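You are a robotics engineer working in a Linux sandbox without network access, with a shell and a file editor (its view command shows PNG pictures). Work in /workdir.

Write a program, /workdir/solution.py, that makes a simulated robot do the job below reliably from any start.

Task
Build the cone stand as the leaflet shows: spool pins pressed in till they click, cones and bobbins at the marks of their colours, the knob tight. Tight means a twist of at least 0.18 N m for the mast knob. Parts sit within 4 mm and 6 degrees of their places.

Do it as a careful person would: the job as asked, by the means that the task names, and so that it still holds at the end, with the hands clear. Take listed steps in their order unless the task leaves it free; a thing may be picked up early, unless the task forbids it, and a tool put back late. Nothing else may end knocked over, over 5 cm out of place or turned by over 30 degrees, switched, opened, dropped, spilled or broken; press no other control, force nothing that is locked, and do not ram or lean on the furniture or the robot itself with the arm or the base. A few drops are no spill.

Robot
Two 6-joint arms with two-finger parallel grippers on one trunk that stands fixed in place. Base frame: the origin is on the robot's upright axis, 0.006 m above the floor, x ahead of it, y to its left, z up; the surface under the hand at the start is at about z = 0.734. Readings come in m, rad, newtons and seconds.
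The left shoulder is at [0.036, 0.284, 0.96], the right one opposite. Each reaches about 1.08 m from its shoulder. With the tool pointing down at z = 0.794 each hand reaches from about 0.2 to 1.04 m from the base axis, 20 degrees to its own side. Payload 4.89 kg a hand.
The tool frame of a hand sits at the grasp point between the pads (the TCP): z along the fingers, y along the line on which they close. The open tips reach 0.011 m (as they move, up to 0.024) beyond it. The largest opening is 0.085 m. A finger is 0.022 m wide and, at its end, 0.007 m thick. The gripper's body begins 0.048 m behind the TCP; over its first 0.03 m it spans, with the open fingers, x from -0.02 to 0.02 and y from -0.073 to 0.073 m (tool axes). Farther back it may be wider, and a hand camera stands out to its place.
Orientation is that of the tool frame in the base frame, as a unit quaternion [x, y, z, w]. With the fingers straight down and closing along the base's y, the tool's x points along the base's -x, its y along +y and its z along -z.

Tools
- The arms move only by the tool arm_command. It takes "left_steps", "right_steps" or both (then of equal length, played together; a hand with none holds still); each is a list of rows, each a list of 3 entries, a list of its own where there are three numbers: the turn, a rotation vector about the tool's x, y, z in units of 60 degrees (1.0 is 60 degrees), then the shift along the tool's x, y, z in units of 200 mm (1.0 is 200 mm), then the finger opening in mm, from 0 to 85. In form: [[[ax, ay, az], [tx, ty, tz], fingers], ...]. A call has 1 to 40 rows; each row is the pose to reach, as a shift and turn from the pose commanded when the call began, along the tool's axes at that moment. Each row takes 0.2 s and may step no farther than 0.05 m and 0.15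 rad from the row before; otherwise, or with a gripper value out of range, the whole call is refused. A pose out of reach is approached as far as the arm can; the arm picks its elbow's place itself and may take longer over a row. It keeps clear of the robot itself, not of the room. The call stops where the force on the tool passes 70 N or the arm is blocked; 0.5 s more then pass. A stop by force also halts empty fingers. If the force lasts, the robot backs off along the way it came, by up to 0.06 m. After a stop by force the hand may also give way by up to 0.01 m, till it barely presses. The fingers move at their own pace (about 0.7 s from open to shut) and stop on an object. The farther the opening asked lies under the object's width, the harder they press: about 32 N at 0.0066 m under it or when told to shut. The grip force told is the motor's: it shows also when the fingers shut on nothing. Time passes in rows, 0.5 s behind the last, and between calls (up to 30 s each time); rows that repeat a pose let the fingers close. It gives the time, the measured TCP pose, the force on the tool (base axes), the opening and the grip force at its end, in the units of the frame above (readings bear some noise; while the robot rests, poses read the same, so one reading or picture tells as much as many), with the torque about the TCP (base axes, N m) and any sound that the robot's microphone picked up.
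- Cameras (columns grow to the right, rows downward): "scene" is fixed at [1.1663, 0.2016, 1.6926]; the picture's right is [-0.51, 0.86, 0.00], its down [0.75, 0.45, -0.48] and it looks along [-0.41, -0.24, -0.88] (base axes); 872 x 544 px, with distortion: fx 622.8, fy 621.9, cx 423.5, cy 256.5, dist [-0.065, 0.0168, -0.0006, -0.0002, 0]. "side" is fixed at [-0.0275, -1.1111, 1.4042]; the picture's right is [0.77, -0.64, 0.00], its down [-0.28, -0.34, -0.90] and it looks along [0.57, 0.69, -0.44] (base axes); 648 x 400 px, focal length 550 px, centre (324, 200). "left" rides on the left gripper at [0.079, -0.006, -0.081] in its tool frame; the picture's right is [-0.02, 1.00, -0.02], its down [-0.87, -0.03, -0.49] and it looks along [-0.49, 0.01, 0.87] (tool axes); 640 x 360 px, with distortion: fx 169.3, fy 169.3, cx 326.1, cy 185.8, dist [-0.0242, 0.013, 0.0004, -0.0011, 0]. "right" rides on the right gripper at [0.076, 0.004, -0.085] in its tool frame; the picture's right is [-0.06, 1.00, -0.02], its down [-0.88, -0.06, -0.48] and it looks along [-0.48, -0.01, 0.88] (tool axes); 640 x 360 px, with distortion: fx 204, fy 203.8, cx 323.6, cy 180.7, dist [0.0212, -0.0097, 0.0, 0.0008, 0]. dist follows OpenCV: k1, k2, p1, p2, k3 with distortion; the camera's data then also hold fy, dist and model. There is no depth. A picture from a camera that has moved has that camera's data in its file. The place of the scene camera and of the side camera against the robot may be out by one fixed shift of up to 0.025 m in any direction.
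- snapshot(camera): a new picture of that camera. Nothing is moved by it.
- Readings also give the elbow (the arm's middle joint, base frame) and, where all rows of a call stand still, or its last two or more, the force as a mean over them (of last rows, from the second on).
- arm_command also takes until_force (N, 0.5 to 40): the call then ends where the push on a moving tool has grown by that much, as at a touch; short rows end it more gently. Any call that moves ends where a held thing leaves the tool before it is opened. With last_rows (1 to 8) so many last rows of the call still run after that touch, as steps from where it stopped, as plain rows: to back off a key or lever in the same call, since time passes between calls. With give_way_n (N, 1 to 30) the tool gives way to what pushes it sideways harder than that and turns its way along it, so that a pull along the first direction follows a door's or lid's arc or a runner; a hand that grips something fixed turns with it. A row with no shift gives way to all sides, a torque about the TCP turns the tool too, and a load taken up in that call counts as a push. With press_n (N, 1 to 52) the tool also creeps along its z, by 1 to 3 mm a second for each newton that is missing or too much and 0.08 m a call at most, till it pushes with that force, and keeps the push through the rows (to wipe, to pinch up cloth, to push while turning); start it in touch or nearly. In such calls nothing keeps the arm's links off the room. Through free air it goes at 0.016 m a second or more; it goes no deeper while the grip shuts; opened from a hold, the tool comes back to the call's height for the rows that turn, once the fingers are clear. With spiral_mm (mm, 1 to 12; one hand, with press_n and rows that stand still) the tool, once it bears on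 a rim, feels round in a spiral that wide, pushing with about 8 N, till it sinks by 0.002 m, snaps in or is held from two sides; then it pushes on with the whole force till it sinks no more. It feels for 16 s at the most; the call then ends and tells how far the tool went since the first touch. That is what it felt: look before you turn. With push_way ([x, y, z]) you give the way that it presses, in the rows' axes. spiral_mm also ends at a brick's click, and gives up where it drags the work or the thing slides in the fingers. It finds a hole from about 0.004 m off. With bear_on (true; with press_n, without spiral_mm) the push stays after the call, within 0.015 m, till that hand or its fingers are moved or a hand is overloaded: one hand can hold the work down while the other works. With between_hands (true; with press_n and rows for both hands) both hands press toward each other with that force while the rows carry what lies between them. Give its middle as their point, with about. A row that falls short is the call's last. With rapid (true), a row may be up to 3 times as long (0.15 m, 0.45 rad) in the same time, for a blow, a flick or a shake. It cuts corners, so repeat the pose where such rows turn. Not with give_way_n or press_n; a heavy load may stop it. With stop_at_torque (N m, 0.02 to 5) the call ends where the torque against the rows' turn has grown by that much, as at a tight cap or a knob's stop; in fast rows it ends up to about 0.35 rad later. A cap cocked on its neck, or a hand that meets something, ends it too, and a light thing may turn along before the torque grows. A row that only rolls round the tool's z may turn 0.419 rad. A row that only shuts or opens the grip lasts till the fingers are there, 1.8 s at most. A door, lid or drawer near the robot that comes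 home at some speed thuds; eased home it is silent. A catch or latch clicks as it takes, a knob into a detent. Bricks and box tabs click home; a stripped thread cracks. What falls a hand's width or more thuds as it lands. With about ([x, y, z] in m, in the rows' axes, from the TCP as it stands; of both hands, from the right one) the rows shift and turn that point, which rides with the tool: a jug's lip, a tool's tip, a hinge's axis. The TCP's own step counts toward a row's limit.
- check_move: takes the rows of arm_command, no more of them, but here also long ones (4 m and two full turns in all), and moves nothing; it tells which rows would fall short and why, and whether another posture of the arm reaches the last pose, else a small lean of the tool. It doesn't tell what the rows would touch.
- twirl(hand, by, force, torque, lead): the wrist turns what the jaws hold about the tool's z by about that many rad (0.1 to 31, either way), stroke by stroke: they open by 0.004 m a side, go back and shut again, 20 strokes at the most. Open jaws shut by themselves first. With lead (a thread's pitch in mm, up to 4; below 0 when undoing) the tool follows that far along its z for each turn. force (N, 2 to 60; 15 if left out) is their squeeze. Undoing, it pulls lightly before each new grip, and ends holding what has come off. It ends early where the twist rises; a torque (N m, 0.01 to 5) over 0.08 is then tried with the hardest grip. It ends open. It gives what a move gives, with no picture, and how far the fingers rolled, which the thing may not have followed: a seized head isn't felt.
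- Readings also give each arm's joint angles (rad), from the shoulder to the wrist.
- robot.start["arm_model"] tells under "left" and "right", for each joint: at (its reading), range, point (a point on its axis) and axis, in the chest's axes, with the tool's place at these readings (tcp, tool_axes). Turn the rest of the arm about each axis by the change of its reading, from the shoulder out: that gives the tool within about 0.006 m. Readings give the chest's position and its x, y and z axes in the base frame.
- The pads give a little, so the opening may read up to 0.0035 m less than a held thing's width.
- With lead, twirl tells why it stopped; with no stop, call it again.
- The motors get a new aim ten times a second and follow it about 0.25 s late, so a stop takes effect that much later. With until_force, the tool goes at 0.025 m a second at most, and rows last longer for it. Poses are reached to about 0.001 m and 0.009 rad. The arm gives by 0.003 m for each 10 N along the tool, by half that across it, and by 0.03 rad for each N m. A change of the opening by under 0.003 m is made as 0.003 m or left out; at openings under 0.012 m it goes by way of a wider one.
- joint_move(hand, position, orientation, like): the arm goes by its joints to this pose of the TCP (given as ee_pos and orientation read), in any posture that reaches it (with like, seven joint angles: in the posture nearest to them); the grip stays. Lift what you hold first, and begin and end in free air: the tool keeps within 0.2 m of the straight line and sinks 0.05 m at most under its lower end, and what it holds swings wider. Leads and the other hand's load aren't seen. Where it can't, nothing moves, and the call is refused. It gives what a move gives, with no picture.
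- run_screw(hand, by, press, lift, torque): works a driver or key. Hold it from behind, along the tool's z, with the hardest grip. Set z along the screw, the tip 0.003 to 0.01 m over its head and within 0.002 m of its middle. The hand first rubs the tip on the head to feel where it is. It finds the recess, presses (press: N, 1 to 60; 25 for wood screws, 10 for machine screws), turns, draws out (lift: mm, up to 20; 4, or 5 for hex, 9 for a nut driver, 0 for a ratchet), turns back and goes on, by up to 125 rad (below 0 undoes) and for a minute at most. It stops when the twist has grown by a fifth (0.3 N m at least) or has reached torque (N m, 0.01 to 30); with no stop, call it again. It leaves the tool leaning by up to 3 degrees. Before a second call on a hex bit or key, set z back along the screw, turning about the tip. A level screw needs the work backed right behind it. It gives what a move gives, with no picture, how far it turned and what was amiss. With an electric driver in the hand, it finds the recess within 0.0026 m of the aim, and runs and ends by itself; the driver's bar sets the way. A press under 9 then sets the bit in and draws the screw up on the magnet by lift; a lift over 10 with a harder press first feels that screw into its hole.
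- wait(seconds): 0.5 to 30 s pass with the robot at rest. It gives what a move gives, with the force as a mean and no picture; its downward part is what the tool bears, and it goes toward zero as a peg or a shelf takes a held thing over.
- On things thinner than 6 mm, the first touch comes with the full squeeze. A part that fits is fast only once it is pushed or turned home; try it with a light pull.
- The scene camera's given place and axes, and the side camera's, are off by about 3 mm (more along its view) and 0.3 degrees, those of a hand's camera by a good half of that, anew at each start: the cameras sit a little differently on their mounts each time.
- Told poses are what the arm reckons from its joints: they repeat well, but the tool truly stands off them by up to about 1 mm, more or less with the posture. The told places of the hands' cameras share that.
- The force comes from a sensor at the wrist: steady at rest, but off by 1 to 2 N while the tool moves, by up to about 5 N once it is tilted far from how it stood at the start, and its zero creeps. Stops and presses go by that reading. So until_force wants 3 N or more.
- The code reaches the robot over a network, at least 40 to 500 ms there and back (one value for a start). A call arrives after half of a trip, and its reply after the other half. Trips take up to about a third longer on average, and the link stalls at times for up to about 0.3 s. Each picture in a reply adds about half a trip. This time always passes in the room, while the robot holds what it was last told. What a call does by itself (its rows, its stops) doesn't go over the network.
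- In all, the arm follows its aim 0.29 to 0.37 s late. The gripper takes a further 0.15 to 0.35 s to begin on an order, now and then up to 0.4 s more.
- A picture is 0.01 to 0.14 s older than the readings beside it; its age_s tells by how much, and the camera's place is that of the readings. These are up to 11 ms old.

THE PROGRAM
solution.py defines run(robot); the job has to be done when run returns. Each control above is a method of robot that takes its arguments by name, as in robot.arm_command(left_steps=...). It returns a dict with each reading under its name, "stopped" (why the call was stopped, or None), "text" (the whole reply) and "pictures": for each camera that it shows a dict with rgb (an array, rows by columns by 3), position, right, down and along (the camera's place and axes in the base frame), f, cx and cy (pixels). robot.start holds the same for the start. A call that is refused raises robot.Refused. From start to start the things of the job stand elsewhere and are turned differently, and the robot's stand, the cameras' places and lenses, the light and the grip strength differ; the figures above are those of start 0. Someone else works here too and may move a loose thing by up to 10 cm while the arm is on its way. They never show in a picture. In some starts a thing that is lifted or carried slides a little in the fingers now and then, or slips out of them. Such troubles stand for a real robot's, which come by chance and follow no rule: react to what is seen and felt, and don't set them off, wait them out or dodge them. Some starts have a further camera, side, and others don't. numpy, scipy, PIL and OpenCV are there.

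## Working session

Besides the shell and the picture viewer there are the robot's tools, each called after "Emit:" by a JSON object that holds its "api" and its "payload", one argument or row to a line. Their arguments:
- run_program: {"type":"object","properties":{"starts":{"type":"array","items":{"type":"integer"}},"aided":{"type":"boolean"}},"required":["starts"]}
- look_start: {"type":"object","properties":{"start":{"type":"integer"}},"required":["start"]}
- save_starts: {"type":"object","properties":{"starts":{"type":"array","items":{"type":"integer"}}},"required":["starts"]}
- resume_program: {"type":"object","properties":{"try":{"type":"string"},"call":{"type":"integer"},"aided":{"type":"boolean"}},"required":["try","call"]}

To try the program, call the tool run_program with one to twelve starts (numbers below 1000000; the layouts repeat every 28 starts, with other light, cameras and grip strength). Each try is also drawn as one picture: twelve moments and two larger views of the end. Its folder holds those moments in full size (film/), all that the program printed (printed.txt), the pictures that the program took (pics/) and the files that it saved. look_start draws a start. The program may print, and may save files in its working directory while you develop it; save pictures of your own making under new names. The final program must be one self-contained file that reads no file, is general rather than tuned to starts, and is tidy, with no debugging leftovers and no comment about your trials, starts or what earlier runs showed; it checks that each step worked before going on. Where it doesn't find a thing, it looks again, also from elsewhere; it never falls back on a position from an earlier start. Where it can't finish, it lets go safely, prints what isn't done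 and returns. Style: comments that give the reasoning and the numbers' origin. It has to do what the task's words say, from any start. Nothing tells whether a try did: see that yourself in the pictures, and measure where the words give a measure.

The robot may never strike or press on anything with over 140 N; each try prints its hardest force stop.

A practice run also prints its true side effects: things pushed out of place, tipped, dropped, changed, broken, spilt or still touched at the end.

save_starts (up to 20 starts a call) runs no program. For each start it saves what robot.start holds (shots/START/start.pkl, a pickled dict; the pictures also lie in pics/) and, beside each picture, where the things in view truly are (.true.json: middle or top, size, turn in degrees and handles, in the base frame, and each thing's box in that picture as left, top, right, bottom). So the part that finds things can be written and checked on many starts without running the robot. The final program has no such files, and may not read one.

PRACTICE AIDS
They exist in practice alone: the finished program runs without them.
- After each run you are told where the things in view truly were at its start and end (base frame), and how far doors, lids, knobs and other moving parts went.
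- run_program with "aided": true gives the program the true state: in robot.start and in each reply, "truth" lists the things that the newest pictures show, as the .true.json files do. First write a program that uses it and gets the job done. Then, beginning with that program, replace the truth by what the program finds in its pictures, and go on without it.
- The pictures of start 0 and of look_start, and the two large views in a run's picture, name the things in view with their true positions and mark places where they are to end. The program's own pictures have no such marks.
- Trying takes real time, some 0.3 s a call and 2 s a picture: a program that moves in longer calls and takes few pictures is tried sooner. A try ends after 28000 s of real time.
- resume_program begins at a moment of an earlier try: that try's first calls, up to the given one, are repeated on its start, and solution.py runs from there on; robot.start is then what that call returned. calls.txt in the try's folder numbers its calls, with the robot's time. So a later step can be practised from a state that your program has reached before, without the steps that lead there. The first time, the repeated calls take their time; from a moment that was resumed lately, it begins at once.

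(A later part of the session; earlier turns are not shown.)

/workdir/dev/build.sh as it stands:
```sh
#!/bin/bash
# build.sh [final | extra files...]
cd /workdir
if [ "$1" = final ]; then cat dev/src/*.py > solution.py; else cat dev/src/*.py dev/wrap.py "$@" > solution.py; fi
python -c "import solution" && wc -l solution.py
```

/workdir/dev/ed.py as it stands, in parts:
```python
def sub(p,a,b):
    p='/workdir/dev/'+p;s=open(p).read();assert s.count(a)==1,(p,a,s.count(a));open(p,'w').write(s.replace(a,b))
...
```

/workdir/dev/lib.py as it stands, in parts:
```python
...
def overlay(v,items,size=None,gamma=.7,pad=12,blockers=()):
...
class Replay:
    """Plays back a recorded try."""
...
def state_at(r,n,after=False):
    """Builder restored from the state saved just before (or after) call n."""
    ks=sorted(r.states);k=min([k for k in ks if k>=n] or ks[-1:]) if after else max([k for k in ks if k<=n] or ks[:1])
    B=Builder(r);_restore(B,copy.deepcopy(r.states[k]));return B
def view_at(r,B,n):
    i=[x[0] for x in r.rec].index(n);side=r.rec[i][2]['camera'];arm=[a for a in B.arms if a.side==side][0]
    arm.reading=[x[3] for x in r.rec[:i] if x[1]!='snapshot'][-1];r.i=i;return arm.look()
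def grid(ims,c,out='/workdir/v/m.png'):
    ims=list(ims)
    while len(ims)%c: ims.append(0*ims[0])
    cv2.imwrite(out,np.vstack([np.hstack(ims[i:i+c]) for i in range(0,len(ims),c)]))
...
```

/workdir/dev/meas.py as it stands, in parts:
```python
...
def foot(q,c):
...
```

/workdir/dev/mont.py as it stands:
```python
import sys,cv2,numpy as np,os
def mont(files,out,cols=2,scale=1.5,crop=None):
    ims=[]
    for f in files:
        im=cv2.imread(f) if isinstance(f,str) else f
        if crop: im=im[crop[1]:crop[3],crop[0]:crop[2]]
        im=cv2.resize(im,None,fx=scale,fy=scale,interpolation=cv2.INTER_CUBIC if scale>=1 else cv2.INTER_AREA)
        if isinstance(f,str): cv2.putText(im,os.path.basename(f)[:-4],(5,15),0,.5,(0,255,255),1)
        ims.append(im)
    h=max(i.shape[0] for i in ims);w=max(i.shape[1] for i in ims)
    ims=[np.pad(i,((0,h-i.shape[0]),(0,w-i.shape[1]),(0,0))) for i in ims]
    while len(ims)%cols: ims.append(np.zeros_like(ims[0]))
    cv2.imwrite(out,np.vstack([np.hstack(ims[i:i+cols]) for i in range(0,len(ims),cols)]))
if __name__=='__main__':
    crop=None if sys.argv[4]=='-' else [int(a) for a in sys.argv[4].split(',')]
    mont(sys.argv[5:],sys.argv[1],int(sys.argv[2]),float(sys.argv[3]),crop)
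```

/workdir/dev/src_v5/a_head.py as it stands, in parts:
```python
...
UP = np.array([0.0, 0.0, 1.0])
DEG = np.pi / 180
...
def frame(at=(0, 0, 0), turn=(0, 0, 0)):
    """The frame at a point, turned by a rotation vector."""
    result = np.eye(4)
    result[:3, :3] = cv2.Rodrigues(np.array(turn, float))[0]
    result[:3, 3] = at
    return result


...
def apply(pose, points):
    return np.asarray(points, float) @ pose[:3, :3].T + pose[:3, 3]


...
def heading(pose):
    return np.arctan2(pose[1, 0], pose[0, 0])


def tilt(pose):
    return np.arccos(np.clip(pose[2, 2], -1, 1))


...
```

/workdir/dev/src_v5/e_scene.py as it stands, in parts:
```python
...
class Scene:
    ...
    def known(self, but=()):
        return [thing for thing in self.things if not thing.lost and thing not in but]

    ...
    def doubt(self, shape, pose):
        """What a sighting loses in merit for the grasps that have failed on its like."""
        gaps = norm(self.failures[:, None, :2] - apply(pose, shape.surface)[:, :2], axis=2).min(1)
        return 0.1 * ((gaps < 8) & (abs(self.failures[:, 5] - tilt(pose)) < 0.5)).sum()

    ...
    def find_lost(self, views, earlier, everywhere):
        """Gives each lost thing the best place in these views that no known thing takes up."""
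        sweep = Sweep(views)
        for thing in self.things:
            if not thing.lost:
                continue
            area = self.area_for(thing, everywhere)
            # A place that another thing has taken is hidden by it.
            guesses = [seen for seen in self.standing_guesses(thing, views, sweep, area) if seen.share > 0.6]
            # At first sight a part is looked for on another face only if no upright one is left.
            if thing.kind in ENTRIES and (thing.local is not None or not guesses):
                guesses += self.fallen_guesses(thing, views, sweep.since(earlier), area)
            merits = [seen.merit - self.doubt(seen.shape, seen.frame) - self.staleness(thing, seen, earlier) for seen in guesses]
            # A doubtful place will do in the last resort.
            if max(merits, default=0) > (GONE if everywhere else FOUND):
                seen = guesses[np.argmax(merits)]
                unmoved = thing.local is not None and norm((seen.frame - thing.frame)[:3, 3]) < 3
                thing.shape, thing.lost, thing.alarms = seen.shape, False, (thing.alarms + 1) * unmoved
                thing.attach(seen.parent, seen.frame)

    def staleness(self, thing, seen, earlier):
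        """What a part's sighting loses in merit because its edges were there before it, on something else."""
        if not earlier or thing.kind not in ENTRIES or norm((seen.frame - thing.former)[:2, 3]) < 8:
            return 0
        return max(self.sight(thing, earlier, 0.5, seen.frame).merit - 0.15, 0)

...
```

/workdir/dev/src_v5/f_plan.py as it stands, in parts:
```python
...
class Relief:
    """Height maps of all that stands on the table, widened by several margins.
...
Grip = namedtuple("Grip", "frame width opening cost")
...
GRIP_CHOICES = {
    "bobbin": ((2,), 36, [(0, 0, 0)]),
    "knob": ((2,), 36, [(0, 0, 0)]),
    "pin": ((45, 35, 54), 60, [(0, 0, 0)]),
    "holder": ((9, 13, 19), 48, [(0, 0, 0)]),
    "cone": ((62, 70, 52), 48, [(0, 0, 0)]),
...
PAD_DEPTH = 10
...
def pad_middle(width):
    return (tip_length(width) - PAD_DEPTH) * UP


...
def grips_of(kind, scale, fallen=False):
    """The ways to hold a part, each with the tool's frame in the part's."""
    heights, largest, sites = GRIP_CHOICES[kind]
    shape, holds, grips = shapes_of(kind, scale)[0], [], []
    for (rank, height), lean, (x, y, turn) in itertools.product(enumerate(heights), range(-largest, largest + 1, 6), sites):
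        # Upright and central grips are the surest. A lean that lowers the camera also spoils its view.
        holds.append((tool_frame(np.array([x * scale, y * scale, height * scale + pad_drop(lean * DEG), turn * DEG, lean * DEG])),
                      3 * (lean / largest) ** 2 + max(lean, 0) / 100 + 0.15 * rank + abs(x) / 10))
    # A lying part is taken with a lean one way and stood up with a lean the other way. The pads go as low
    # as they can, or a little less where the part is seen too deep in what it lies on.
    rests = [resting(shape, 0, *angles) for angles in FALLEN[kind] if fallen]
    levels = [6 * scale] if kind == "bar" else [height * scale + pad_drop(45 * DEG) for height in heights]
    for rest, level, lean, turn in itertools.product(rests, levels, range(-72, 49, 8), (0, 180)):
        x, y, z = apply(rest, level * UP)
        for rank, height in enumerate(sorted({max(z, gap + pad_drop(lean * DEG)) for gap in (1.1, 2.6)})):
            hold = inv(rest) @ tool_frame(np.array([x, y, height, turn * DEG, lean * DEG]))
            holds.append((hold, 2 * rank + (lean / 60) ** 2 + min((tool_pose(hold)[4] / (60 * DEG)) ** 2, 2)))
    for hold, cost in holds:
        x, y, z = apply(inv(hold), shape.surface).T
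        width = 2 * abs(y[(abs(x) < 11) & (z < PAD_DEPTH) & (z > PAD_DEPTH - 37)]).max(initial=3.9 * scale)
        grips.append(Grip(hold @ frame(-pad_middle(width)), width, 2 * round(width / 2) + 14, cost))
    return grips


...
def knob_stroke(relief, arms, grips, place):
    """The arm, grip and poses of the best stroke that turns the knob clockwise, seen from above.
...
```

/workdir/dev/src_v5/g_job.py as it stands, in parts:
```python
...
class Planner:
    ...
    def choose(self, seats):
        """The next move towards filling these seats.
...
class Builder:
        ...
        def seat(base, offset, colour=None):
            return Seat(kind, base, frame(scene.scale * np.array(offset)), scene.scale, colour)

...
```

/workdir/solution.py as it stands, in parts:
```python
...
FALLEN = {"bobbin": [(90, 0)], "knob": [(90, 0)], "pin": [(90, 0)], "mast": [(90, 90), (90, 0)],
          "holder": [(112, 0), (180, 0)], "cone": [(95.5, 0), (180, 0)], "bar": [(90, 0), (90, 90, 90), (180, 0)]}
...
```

```bash
cd /workdir; for s in 134 138; do echo == $s; dev/lg 017_start$s | grep -v -e cmd -e refresh | sed -n '/MOVE.*knob/,$p' | cut -c1-140 | head -16; done; echo == 136; dev/sec 017_start136 50 290 140 | grep -v -e grip\ \\[.*s0 | head -40
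```

```text
== 134
[462 1322s] MOVE right knob cost 0.5 yaw 29 lean -12 grip [ 3.  0. 28.] -> mast [ 902. -139.  941.] cpu 454
[469 1338s]   picked w 28.8 of 27.2 merit 1.05 
[470 1343s] DROP knob row 19 31 [778.   -79.   243.61]
[473 1349s] SETBACK the knob slipped out of the fingers
[497 1403s] things knob [829. -50. 757.]; cpu 463
[497 1403s] SETBACK no hand can get at the next knob or its place
[519 1462s] things knob [829. -50. 757.]; cpu 475
[519 1462s] SETBACK no hand can get at the next knob or its place
[542 1523s] things knob [829. -49. 757.]; cpu 486
[542 1523s] SETBACK no hand can get at the next knob or its place
[564 1581s] things knob [829. -49. 757.]; cpu 497
[564 1581s] SETBACK no hand can get at the next knob or its place
[587 1642s] things knob [829. -49. 757.]; cpu 511
[587 1642s] SETBACK no hand can get at the next knob or its place
[609 1704s] things knob [826. -43. 770.]; cpu 523
[609 1704s] SETBACK no hand can get at the next knob or its place
== 138
[670 1798s] MOVE left knob cost 0.5 yaw -31 lean 12 grip [-3.  0. 28.] -> mast [885.  44. 930.] cpu 1486
[677 1817s]   picked w 28.4 of 26.7 merit 0.94 
[678 1820s] DROP knob row 14 17 [849.    -9.   240.26]
[681 1826s] SETBACK the knob slipped out of the fingers
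[704 1869s] things knob [899. -81. 749.]; cpu 1493
[704 1869s] SETBACK no hand can get at the next knob or its place
[727 1922s] things knob [899. -82. 749.]; cpu 1503
[727 1922s] SETBACK no hand can get at the next knob or its place
[751 1980s] things knob [899. -83. 749.]; cpu 1516
[751 1980s] SETBACK no hand can get at the next knob or its place
[775 2039s] things knob [899. -82. 749.]; cpu 1526
[775 2039s] SETBACK no hand can get at the next knob or its place
[798 2094s] things knob [900. -89. 758.]; cpu 1537
[798 2094s] SETBACK no hand can get at the next knob or its place
[822 2159s] things knob [900. -89. 758.]; cpu 1553
[822 2159s] SETBACK no hand can get at the next knob or its place
== 136
[51 125s] CAL table 739.6 scale 0.9709 (array([-0.63, 1.07, -1.19]), array([ 1.23, -0.93, -1.05]), array([0.59, 0.45, 0.35])) (array([-1.25,
[51 125s] things foot [ 0. 0.7 -0. ] tilt 0; leaflet [1028. -126. 740.]; rack [ 961. -413. 740.]; mast [-0.3 0.2 -0.3] tilt 0; pin [ 0.3 0.5
[51 125s] things bar [-0.7 0.8 -0.5] tilt 6; cradle [827. 385. 740.]; holder [ 0. 0.3 -0.4] tilt 0; holder [-0.3 0.1 -0.4] tilt 0; holder [-
[51 125s] MOVE right pink bobbin cost 0.0 yaw 15 lean 0 grip [ 0. 0. 26.] -> foot [777. -13. 753.]
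[56 164s] picked w 20.4 of 20.0 merit 1.03 ERR [ -0.3 -0. -34.6] tilt 0
[57 166s] DROP pink bobbin row 6 10 [746. -62. 62.38]
[60 172s] SETBACK the pink bobbin slipped out of the fingers
[83 219s] things pink bobbin [-0.5 0.8 -0.5] tilt 0;
[83 219s] MOVE right purple bobbin cost 0.4 yaw 165 lean -12 grip [ 3. 0. 28.] -> foot [ 815. -160. 753.]
[89 245s] picked w 20.0 of 20.0 merit 0.93 ERR [ -0.1 0. -33.6] tilt 0
[93 260s] THREAD bobbin calls 1 gap 0.2
[96 264s] confirm purple bobbin m1.00 sh0.62 [-0.07 0.13 -0.18] t0.0 ERR [-0.1 0.1 0. ] tilt 0
[96 264s] MOVE right knob cost 0.0 yaw 29 lean 0 grip [ 0. 0. 26.] -> None [ 610. -193. 740.]
[102 279s] picked w 26.4 of 25.4 merit 0.99 
[103 282s] DROP knob row 8 14 [ 628. -136. 72.38]
[106 287s] SETBACK the knob slipped out of the fingers
[130 335s] things knob LOST;
[156 385s] things knob [ 950. -382. 779.];
[156 385s] MOVE left red cone cost 0.0 yaw -15 lean 0 grip [ 0. 0. 82.] -> None [785. 257. 740.]
[162 432s] picked w 45.6 of 44.7 merit 0.99 ERR [ -0.5 0. -60.9] tilt 1
[163 435s] DROP red cone row 7 10 [786. 257. 108.38]
[166 440s] SETBACK the red cone slipped out of the fingers
[188 484s] things red cone [-0.5 -0.1 0.1] tilt 0;
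[188 484s] SETBACK no hand can get at the next bobbin or its place
[210 562s] things pink bobbin [-0.6 1.1 -0.5] tilt 0;
[210 562s] SETBACK no hand can get at the next bobbin or its place
[232 624s] things pink bobbin [-0.7 1. -0.5] tilt 0;
[232 624s] SETBACK no hand can get at the next bobbin or its place
[256 691s] things pink bobbin [-0.7 1. -0.5] tilt 0;
[256 691s] SETBACK no hand can get at the next bobbin or its place
[278 754s] things pink bobbin [-0.7 1. -0.5] tilt 0;
[278 754s] MOVE left pink bobbin cost 8.1 yaw -165 lean 12 grip [-3. 0. 28.] -> foot [777. -13. 753.]
[285 789s] picked w 19.6 of 20.0 merit 0.46 ERR [ 0.7 -1.4 -33.5] tilt 0
[289 803s] THREAD bobbin calls 1 gap 0.1
```

```bash
cd /workdir; export OMP_NUM_THREADS=1; cat > /tmp/a.py <<'E'
exec(open('/workdir/dev/lib.py').read())
ims=[]
for run,n,name in (('017_start134',497,'knob'),('017_start138',704,'knob'),('017_start136',96,'pink bobbin')):
    r=Replay(run);B=state_at(r,n);S=B.scene
    t=[t for t in S.things if str(t)==name][0]
    print(run,name,'in foot',apply(inv(S.foot.frame),t.middle)/S.scale,'tilt',tilt(t.frame)/DEG,'foot',S.foot.frame[:3,3],heading(S.foot.frame)/DEG)
    ns=[k for k in sorted(r.files) if k<=(n if n!=96 else 83)][-10:-7]
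    for k in ns:
        v=view_at(r,B,k);ims.append(overlay(v,[(t.shape,t.frame)],(420,280),pad=45))
grid(ims,3)
E
python /tmp/a.py 2>&1 | grep -v Deprec
```

```text
017_start134 knob in foot [-81.4  -21.24  21.24] tilt 4.7948341480311444e-05 foot [ 846.15 -135.38  742.39] -93.36982678422746
017_start138 knob in foot [123.83  45.09  21.24] tilt 1.3898428017007624e-05 foot [831.59  34.95 734.74] -79.96172644354014
017_start136 pink bobbin in foot [-42.07 -87.53   6.02] tilt 2.1598954627055454e-05 foot [847.01 -73.26 739.62] -75.39481240024605
```

View /workdir/v/m.png

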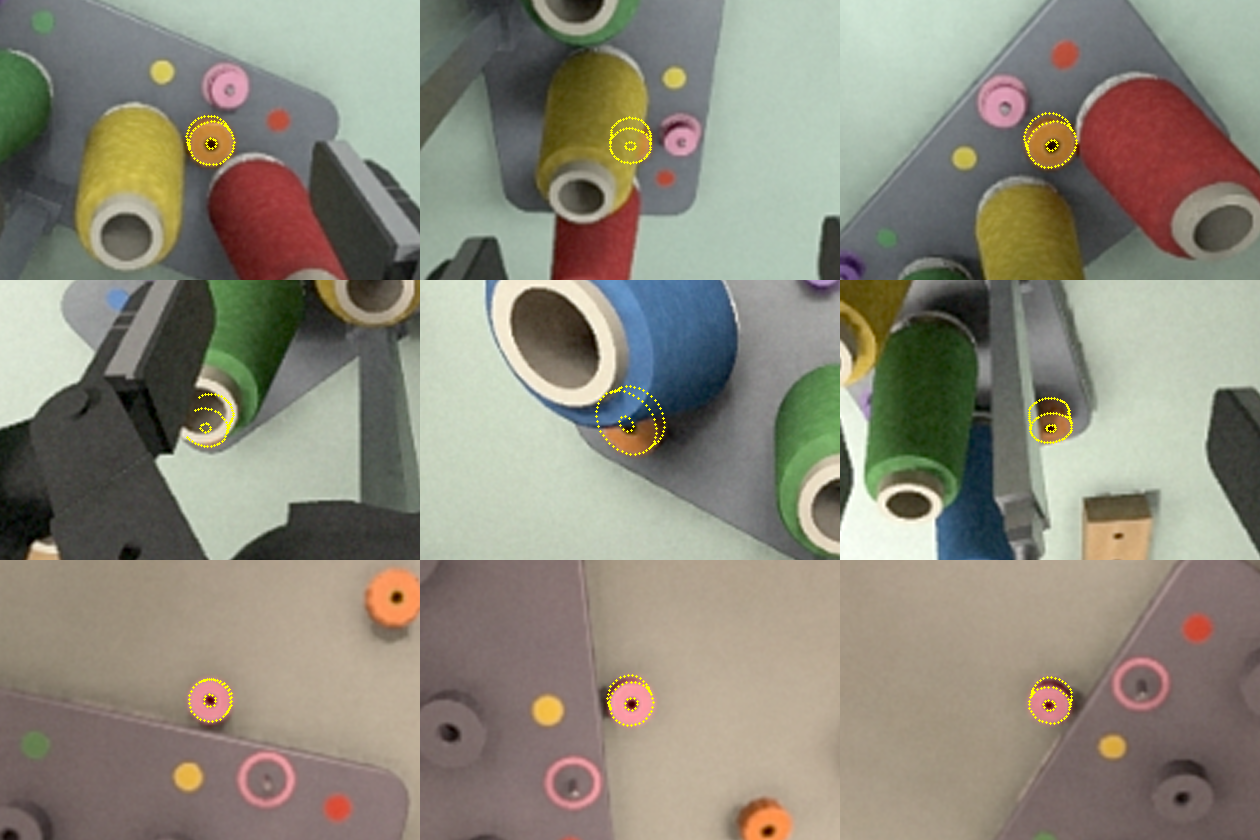

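```bash
cd /workdir; export OMP_NUM_THREADS=1; cat dev/ed.py; cat dev/fallplan.py; (timeout 500 python dev/fallplan.py holder bobbin knob 2>&1 | grep -v Deprec | cut -c1-150 > /tmp/before.txt); cat > /tmp/e.py <<'E'
exec(open('/workdir/dev/ed.py').read())
sub(E,'''            merits = [seen.merit - self.doubt(''','''            guesses = [seen for seen in guesses if not self.counted(thing.kind, seen)]
            merits = [seen.merit - self.doubt(''')
sub(E,'''    def staleness(self''','''    def counted(self, kind, seen):
        """Whether a sighting is of a part that is known already, such as a pin that stands a little askew."""
        middle = apply(seen.frame, seen.shape.height / 2 * UP)
        return any(other.kind == kind and norm((other.middle - middle)[:2]) < 8 for other in self.known())

    def staleness(self''')
sub(F,'''"bobbin": ((2,), 36, [(0, 0, 0)]),
    "knob": ((2,), 36, [(0, 0, 0)]),''','''"bobbin": ((2,), 36, [(x, 0, 0) for x in (0, -5, 5)]),
    "knob": ((2,), 36, [(x, 0, 0) for x in (0, -5, 5)]),''')
sub(F,'''        width = 2 * abs(y[(abs(x) < 11) & (z < PAD_DEPTH) & (z > PAD_DEPTH - 37)]).max(initial=3.9 * scale)
        grips.append(Grip(hold @ frame(-pad_middle(width)), width, 2 * round(width / 2) + 14, cost))
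''','''        beyond = np.max([abs(x) - 11, z - PAD_DEPTH, PAD_DEPTH - 37 - z], 0)
        least, width, most = (2 * abs(y[beyond < margin]).max(initial=3.9 * scale) for margin in (-2, 0, 2))
        # Pads that only graze a wider part, such as a holder's flange, give no sure grip.
        if most - least < 5:
            grips.append(Grip(hold @ frame(-pad_middle(width)), width, 2 * round(width / 2) + 14, cost))
''')
E
cat > /tmp/b.py <<'E'
exec(open('/workdir/dev/lib.py').read())
print({k:[len(grips_of(k,s,f)) for f in (False,True) if k!='foot' or not f for s in (.93,1.07)] for k in GRIP_CHOICES})
E
python /tmp/b.py; python /tmp/e.py; python /tmp/b.py; cat /tmp/before.txt
```

```text
def sub(p,a,b):
    p='/workdir/dev/'+p;s=open(p).read();assert s.count(a)==1,(p,a,s.count(a));open(p,'w').write(s.replace(a,b))
def between(p,a,b,new):
    p='/workdir/dev/'+p;s=open(p).read();i=s.index(a);j=s.index(b,i) if b else len(s);open(p,'w').write(s[:i]+new+s[j:])
A,B,C,D,E,F,G=['src/'+n+'.py' for n in 'a_head b_shapes c_vision d_body e_scene f_plan g_job'.split()]
# offline: plans the moves that bring each dropped part of the dataset home
exec(open('/workdir/dev/lib.py').read())
from multiprocessing import Pool
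C=pickle.load(open('/workdir/dev/drops.pkl','rb'))
def go(i):
    c=C[i];r,B,t=drop_scene(c);S=B.scene
    if c.get('pose') is None: return None
    t.attach(None,c['pose']);t.lost=False;out=['%d %s t%.0f low%.1f (%.0f,%.0f):'%(i,t.kind,tilt(t.frame)/DEG,apply(t.frame,t.shape.corners)[:,2].min()-S.table,*t.middle[:2])];t0=time.process_time()
    for o in S.loose():
        if o is not t and o.kind==t.kind and t.kind in('pin','holder'): o.kind='x'+o.kind
    if not [s for s in S.seats if not s.part and s.takes(t)]:
        if t.kind!='bar': return None
        m,=S.all('mast');S.seats+=B.seats_for('mast');S.seats[-1].fill(m);m.lost=False;S.seats+=B.seats_for('bar')
    if t.kind in('mast','bar'):
        for o,at in zip(S.all('cone'),BOSSES): o.attach(S.foot,S.foot.frame@frame(S.scale*np.r_[at,34]));S.seats.append(Seat('cone',S.foot,o.local));S.seats[-1].part=o
        S.things=[o for o in S.things if o not in S.loose() or o.kind in('mast','bar','knob')]
    for k in range(6):
        try: m=B.planner.choose([s for s in S.seats if not s.part and s.takes(t)])
        except Setback as e: out.append('FAIL');break
        P=m.seat.frame();out.append('%s%s c%.1f l%.0f>%s'%('' if m.part is t else 'CLEAR '+str(m.part)+' ',m.arm.side[0],m.cost,m.pose[4]/DEG,'seat' if m.seat.base else 't%.0f'%(tilt(P)/DEG)))
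        if m.seat.base: break
        m.part.attach(None,P)
    return ' '.join(out)+' cpu %.0f'%(time.process_time()-t0)
I=[i for k in sys.argv[1:] for i,c in enumerate(C) if k in (c['kind'],str(i))]
with Pool(2) as p:
    for x in p.imap(go,I):
        if x: print(x,flush=True)
6 holder t0 low-0.1 (766,-449): r c1.8 l0>seat cpu 1
14 holder t26 low0.7 (818,-70): l c0.3 l14>seat cpu 2
15 holder t112 low-0.2 (891,-548): r c6.2 l-0>t112 r c2.1 l-56>seat cpu 16
24 holder t0 low0.5 (710,-408): r c0.0 l0>seat cpu 1
25 holder t4 low0.7 (777,-541): r c0.0 l4>seat cpu 1
33 holder t0 low-0.0 (701,-272): r c0.6 l18>seat cpu 2
34 holder t113 low-1.0 (720,-111): CLEAR knob r c1.6 l0>t0 r c6.3 l-9>t112 r c2.2 l-56>seat cpu 50
47 holder t22 low13.1 (845,-89): r c2.0 l27>seat cpu 1
54 holder t0 low13.7 (814,-113): r c0.1 l6>seat cpu 1
55 holder t0 low-0.7 (684,-240): r c1.9 l6>seat cpu 1
0 bobbin t180 low0.1 (715,-95): r c0.0 l0>seat cpu 1
11 bobbin t0 low0.5 (784,-9): r c0.3 l-0>seat cpu 0
17 bobbin t91 low-0.2 (715,-118): r c4.6 l-23>t90 r c1.2 l-48>seat cpu 6
21 bobbin t0 low15.1 (862,-154): r c0.3 l-0>seat cpu 0
27 bobbin t180 low-0.0 (608,-74): l c0.7 l12>seat cpu 1
28 bobbin t0 low14.7 (767,58): r c0.3 l-0>seat cpu 1
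49 bobbin t0 low14.6 (813,109): l c0.3 l-0>seat cpu 0
57 bobbin t90 low-0.1 (746,39): CLEAR knob l c1.3 l0>t0 CLEAR red cone l c0.1 l0>t0 FAIL cpu 22
64 bobbin t0 low0.4 (676,50): r c0.0 l0>seat cpu 0Traceback (most recent call last):
  File "/tmp/b.py", line 2, in <module>
    print({k:[len(grips_of(k,s,f)) for f in (False,True) if k!='foot' or not f for s in (.93,1.07)] for k in GRIP_CHOICES})
                  ~~~~~~~~^^^^^^^
  File "/workdir/dev/src/f_plan.py", line 146, in grips_of
    rests = [resting(shape, 0, *angles) for angles in FALLEN[kind] if fallen]
                                                      ~~~~~~^^^^^^
KeyError: 'foot'
Traceback (most recent call last):
  File "/tmp/b.py", line 2, in <module>
    print({k:[len(grips_of(k,s,f)) for f in (False,True) if k!='foot' or not f for s in (.93,1.07)] for k in GRIP_CHOICES})
                  ~~~~~~~~^^^^^^^
  File "/workdir/dev/src/f_plan.py", line 146, in grips_of
    rests = [resting(shape, 0, *angles) for angles in FALLEN[kind] if fallen]
                                                      ~~~~~~^^^^^^
KeyError: 'foot'
```

```bash
cd /workdir; export OMP_NUM_THREADS=1; cat > /tmp/e.py <<'E'
exec(open('/workdir/dev/ed.py').read())
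sub(F,'''for angles in FALLEN[kind] if fallen]''','''for angles in FALLEN[kind]] if fallen else []''')
E
python /tmp/e.py; python /tmp/b.py; sed 's/most - least < 5/most - least < 500/' -i dev/src/f_plan.py; python /tmp/b.py;  sed 's/most - least < 500/most - least < 5/' -i dev/src/f_plan.py; timeout 500 python dev/fallplan.py holder bobbin knob 2>&1 | grep -v Deprec | cut -c1-150 > /tmp/after.txt; diff <(sed 's/cpu.*//' /tmp/before.txt) <(sed 's/cpu.*//' /tmp/after.txt); python -m pyflakes solution.py 2>&1 | head
```

```text
{'bobbin': [39, 39, 103, 103], 'knob': [39, 39, 103, 101], 'pin': [63, 63, 255, 255], 'holder': [51, 51, 375, 329], 'cone': [51, 51, 273, 253], 'mast': [126, 126, 510, 510], 'bar': [150, 150, 310, 310], 'foot': [26, 26]}
{'bobbin': [39, 39, 103, 103], 'knob': [39, 39, 103, 101], 'pin': [63, 63, 255, 255], 'holder': [51, 51, 427, 379], 'cone': [51, 51, 273, 253], 'mast': [126, 126, 510, 510], 'bar': [150, 150, 310, 310], 'foot': [26, 26]}
python3.13: No module named pyflakes
```

```bash
cd /workdir; export OMP_NUM_THREADS=1; cat > /tmp/a.py <<'E'
exec(open('/workdir/dev/lib.py').read())
r=Replay('017_start136');B=state_at(r,96);S=B.scene
m=B.planner.choose([s for s in S.seats if not s.part]);print(m.cost,m.part,m.pose,m.grip.frame[:3,3],m.seat.base)
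r=Replay('016_start120');B=state_at(r,100000);S=B.scene
t0=time.time();seat=S.seats[-1]
arm,grip,stroke=knob_stroke(Relief(S,[e.part for e in S.seats[-3:]]),B.arms,grips_of('knob',S.scale),seat.frame(2.5));print(grip.frame[:3,3],stroke[[0,-1]],time.time()-t0)
E
python /tmp/a.py 2>&1 | grep -v Deprec; dev/build.sh
```

```text
0.9615903649706009 pink bobbin [746.94 -57.11 767.43   0.25   0.21] [-7.79  0.   27.8 ] foot
[-2.86  0.   27.52] [[ 927.99 -193.96  954.49    1.3     0.21]
 [ 926.71 -189.2   954.49   -0.78    0.21]] 0.6405501365661621
2282 solution.py
```

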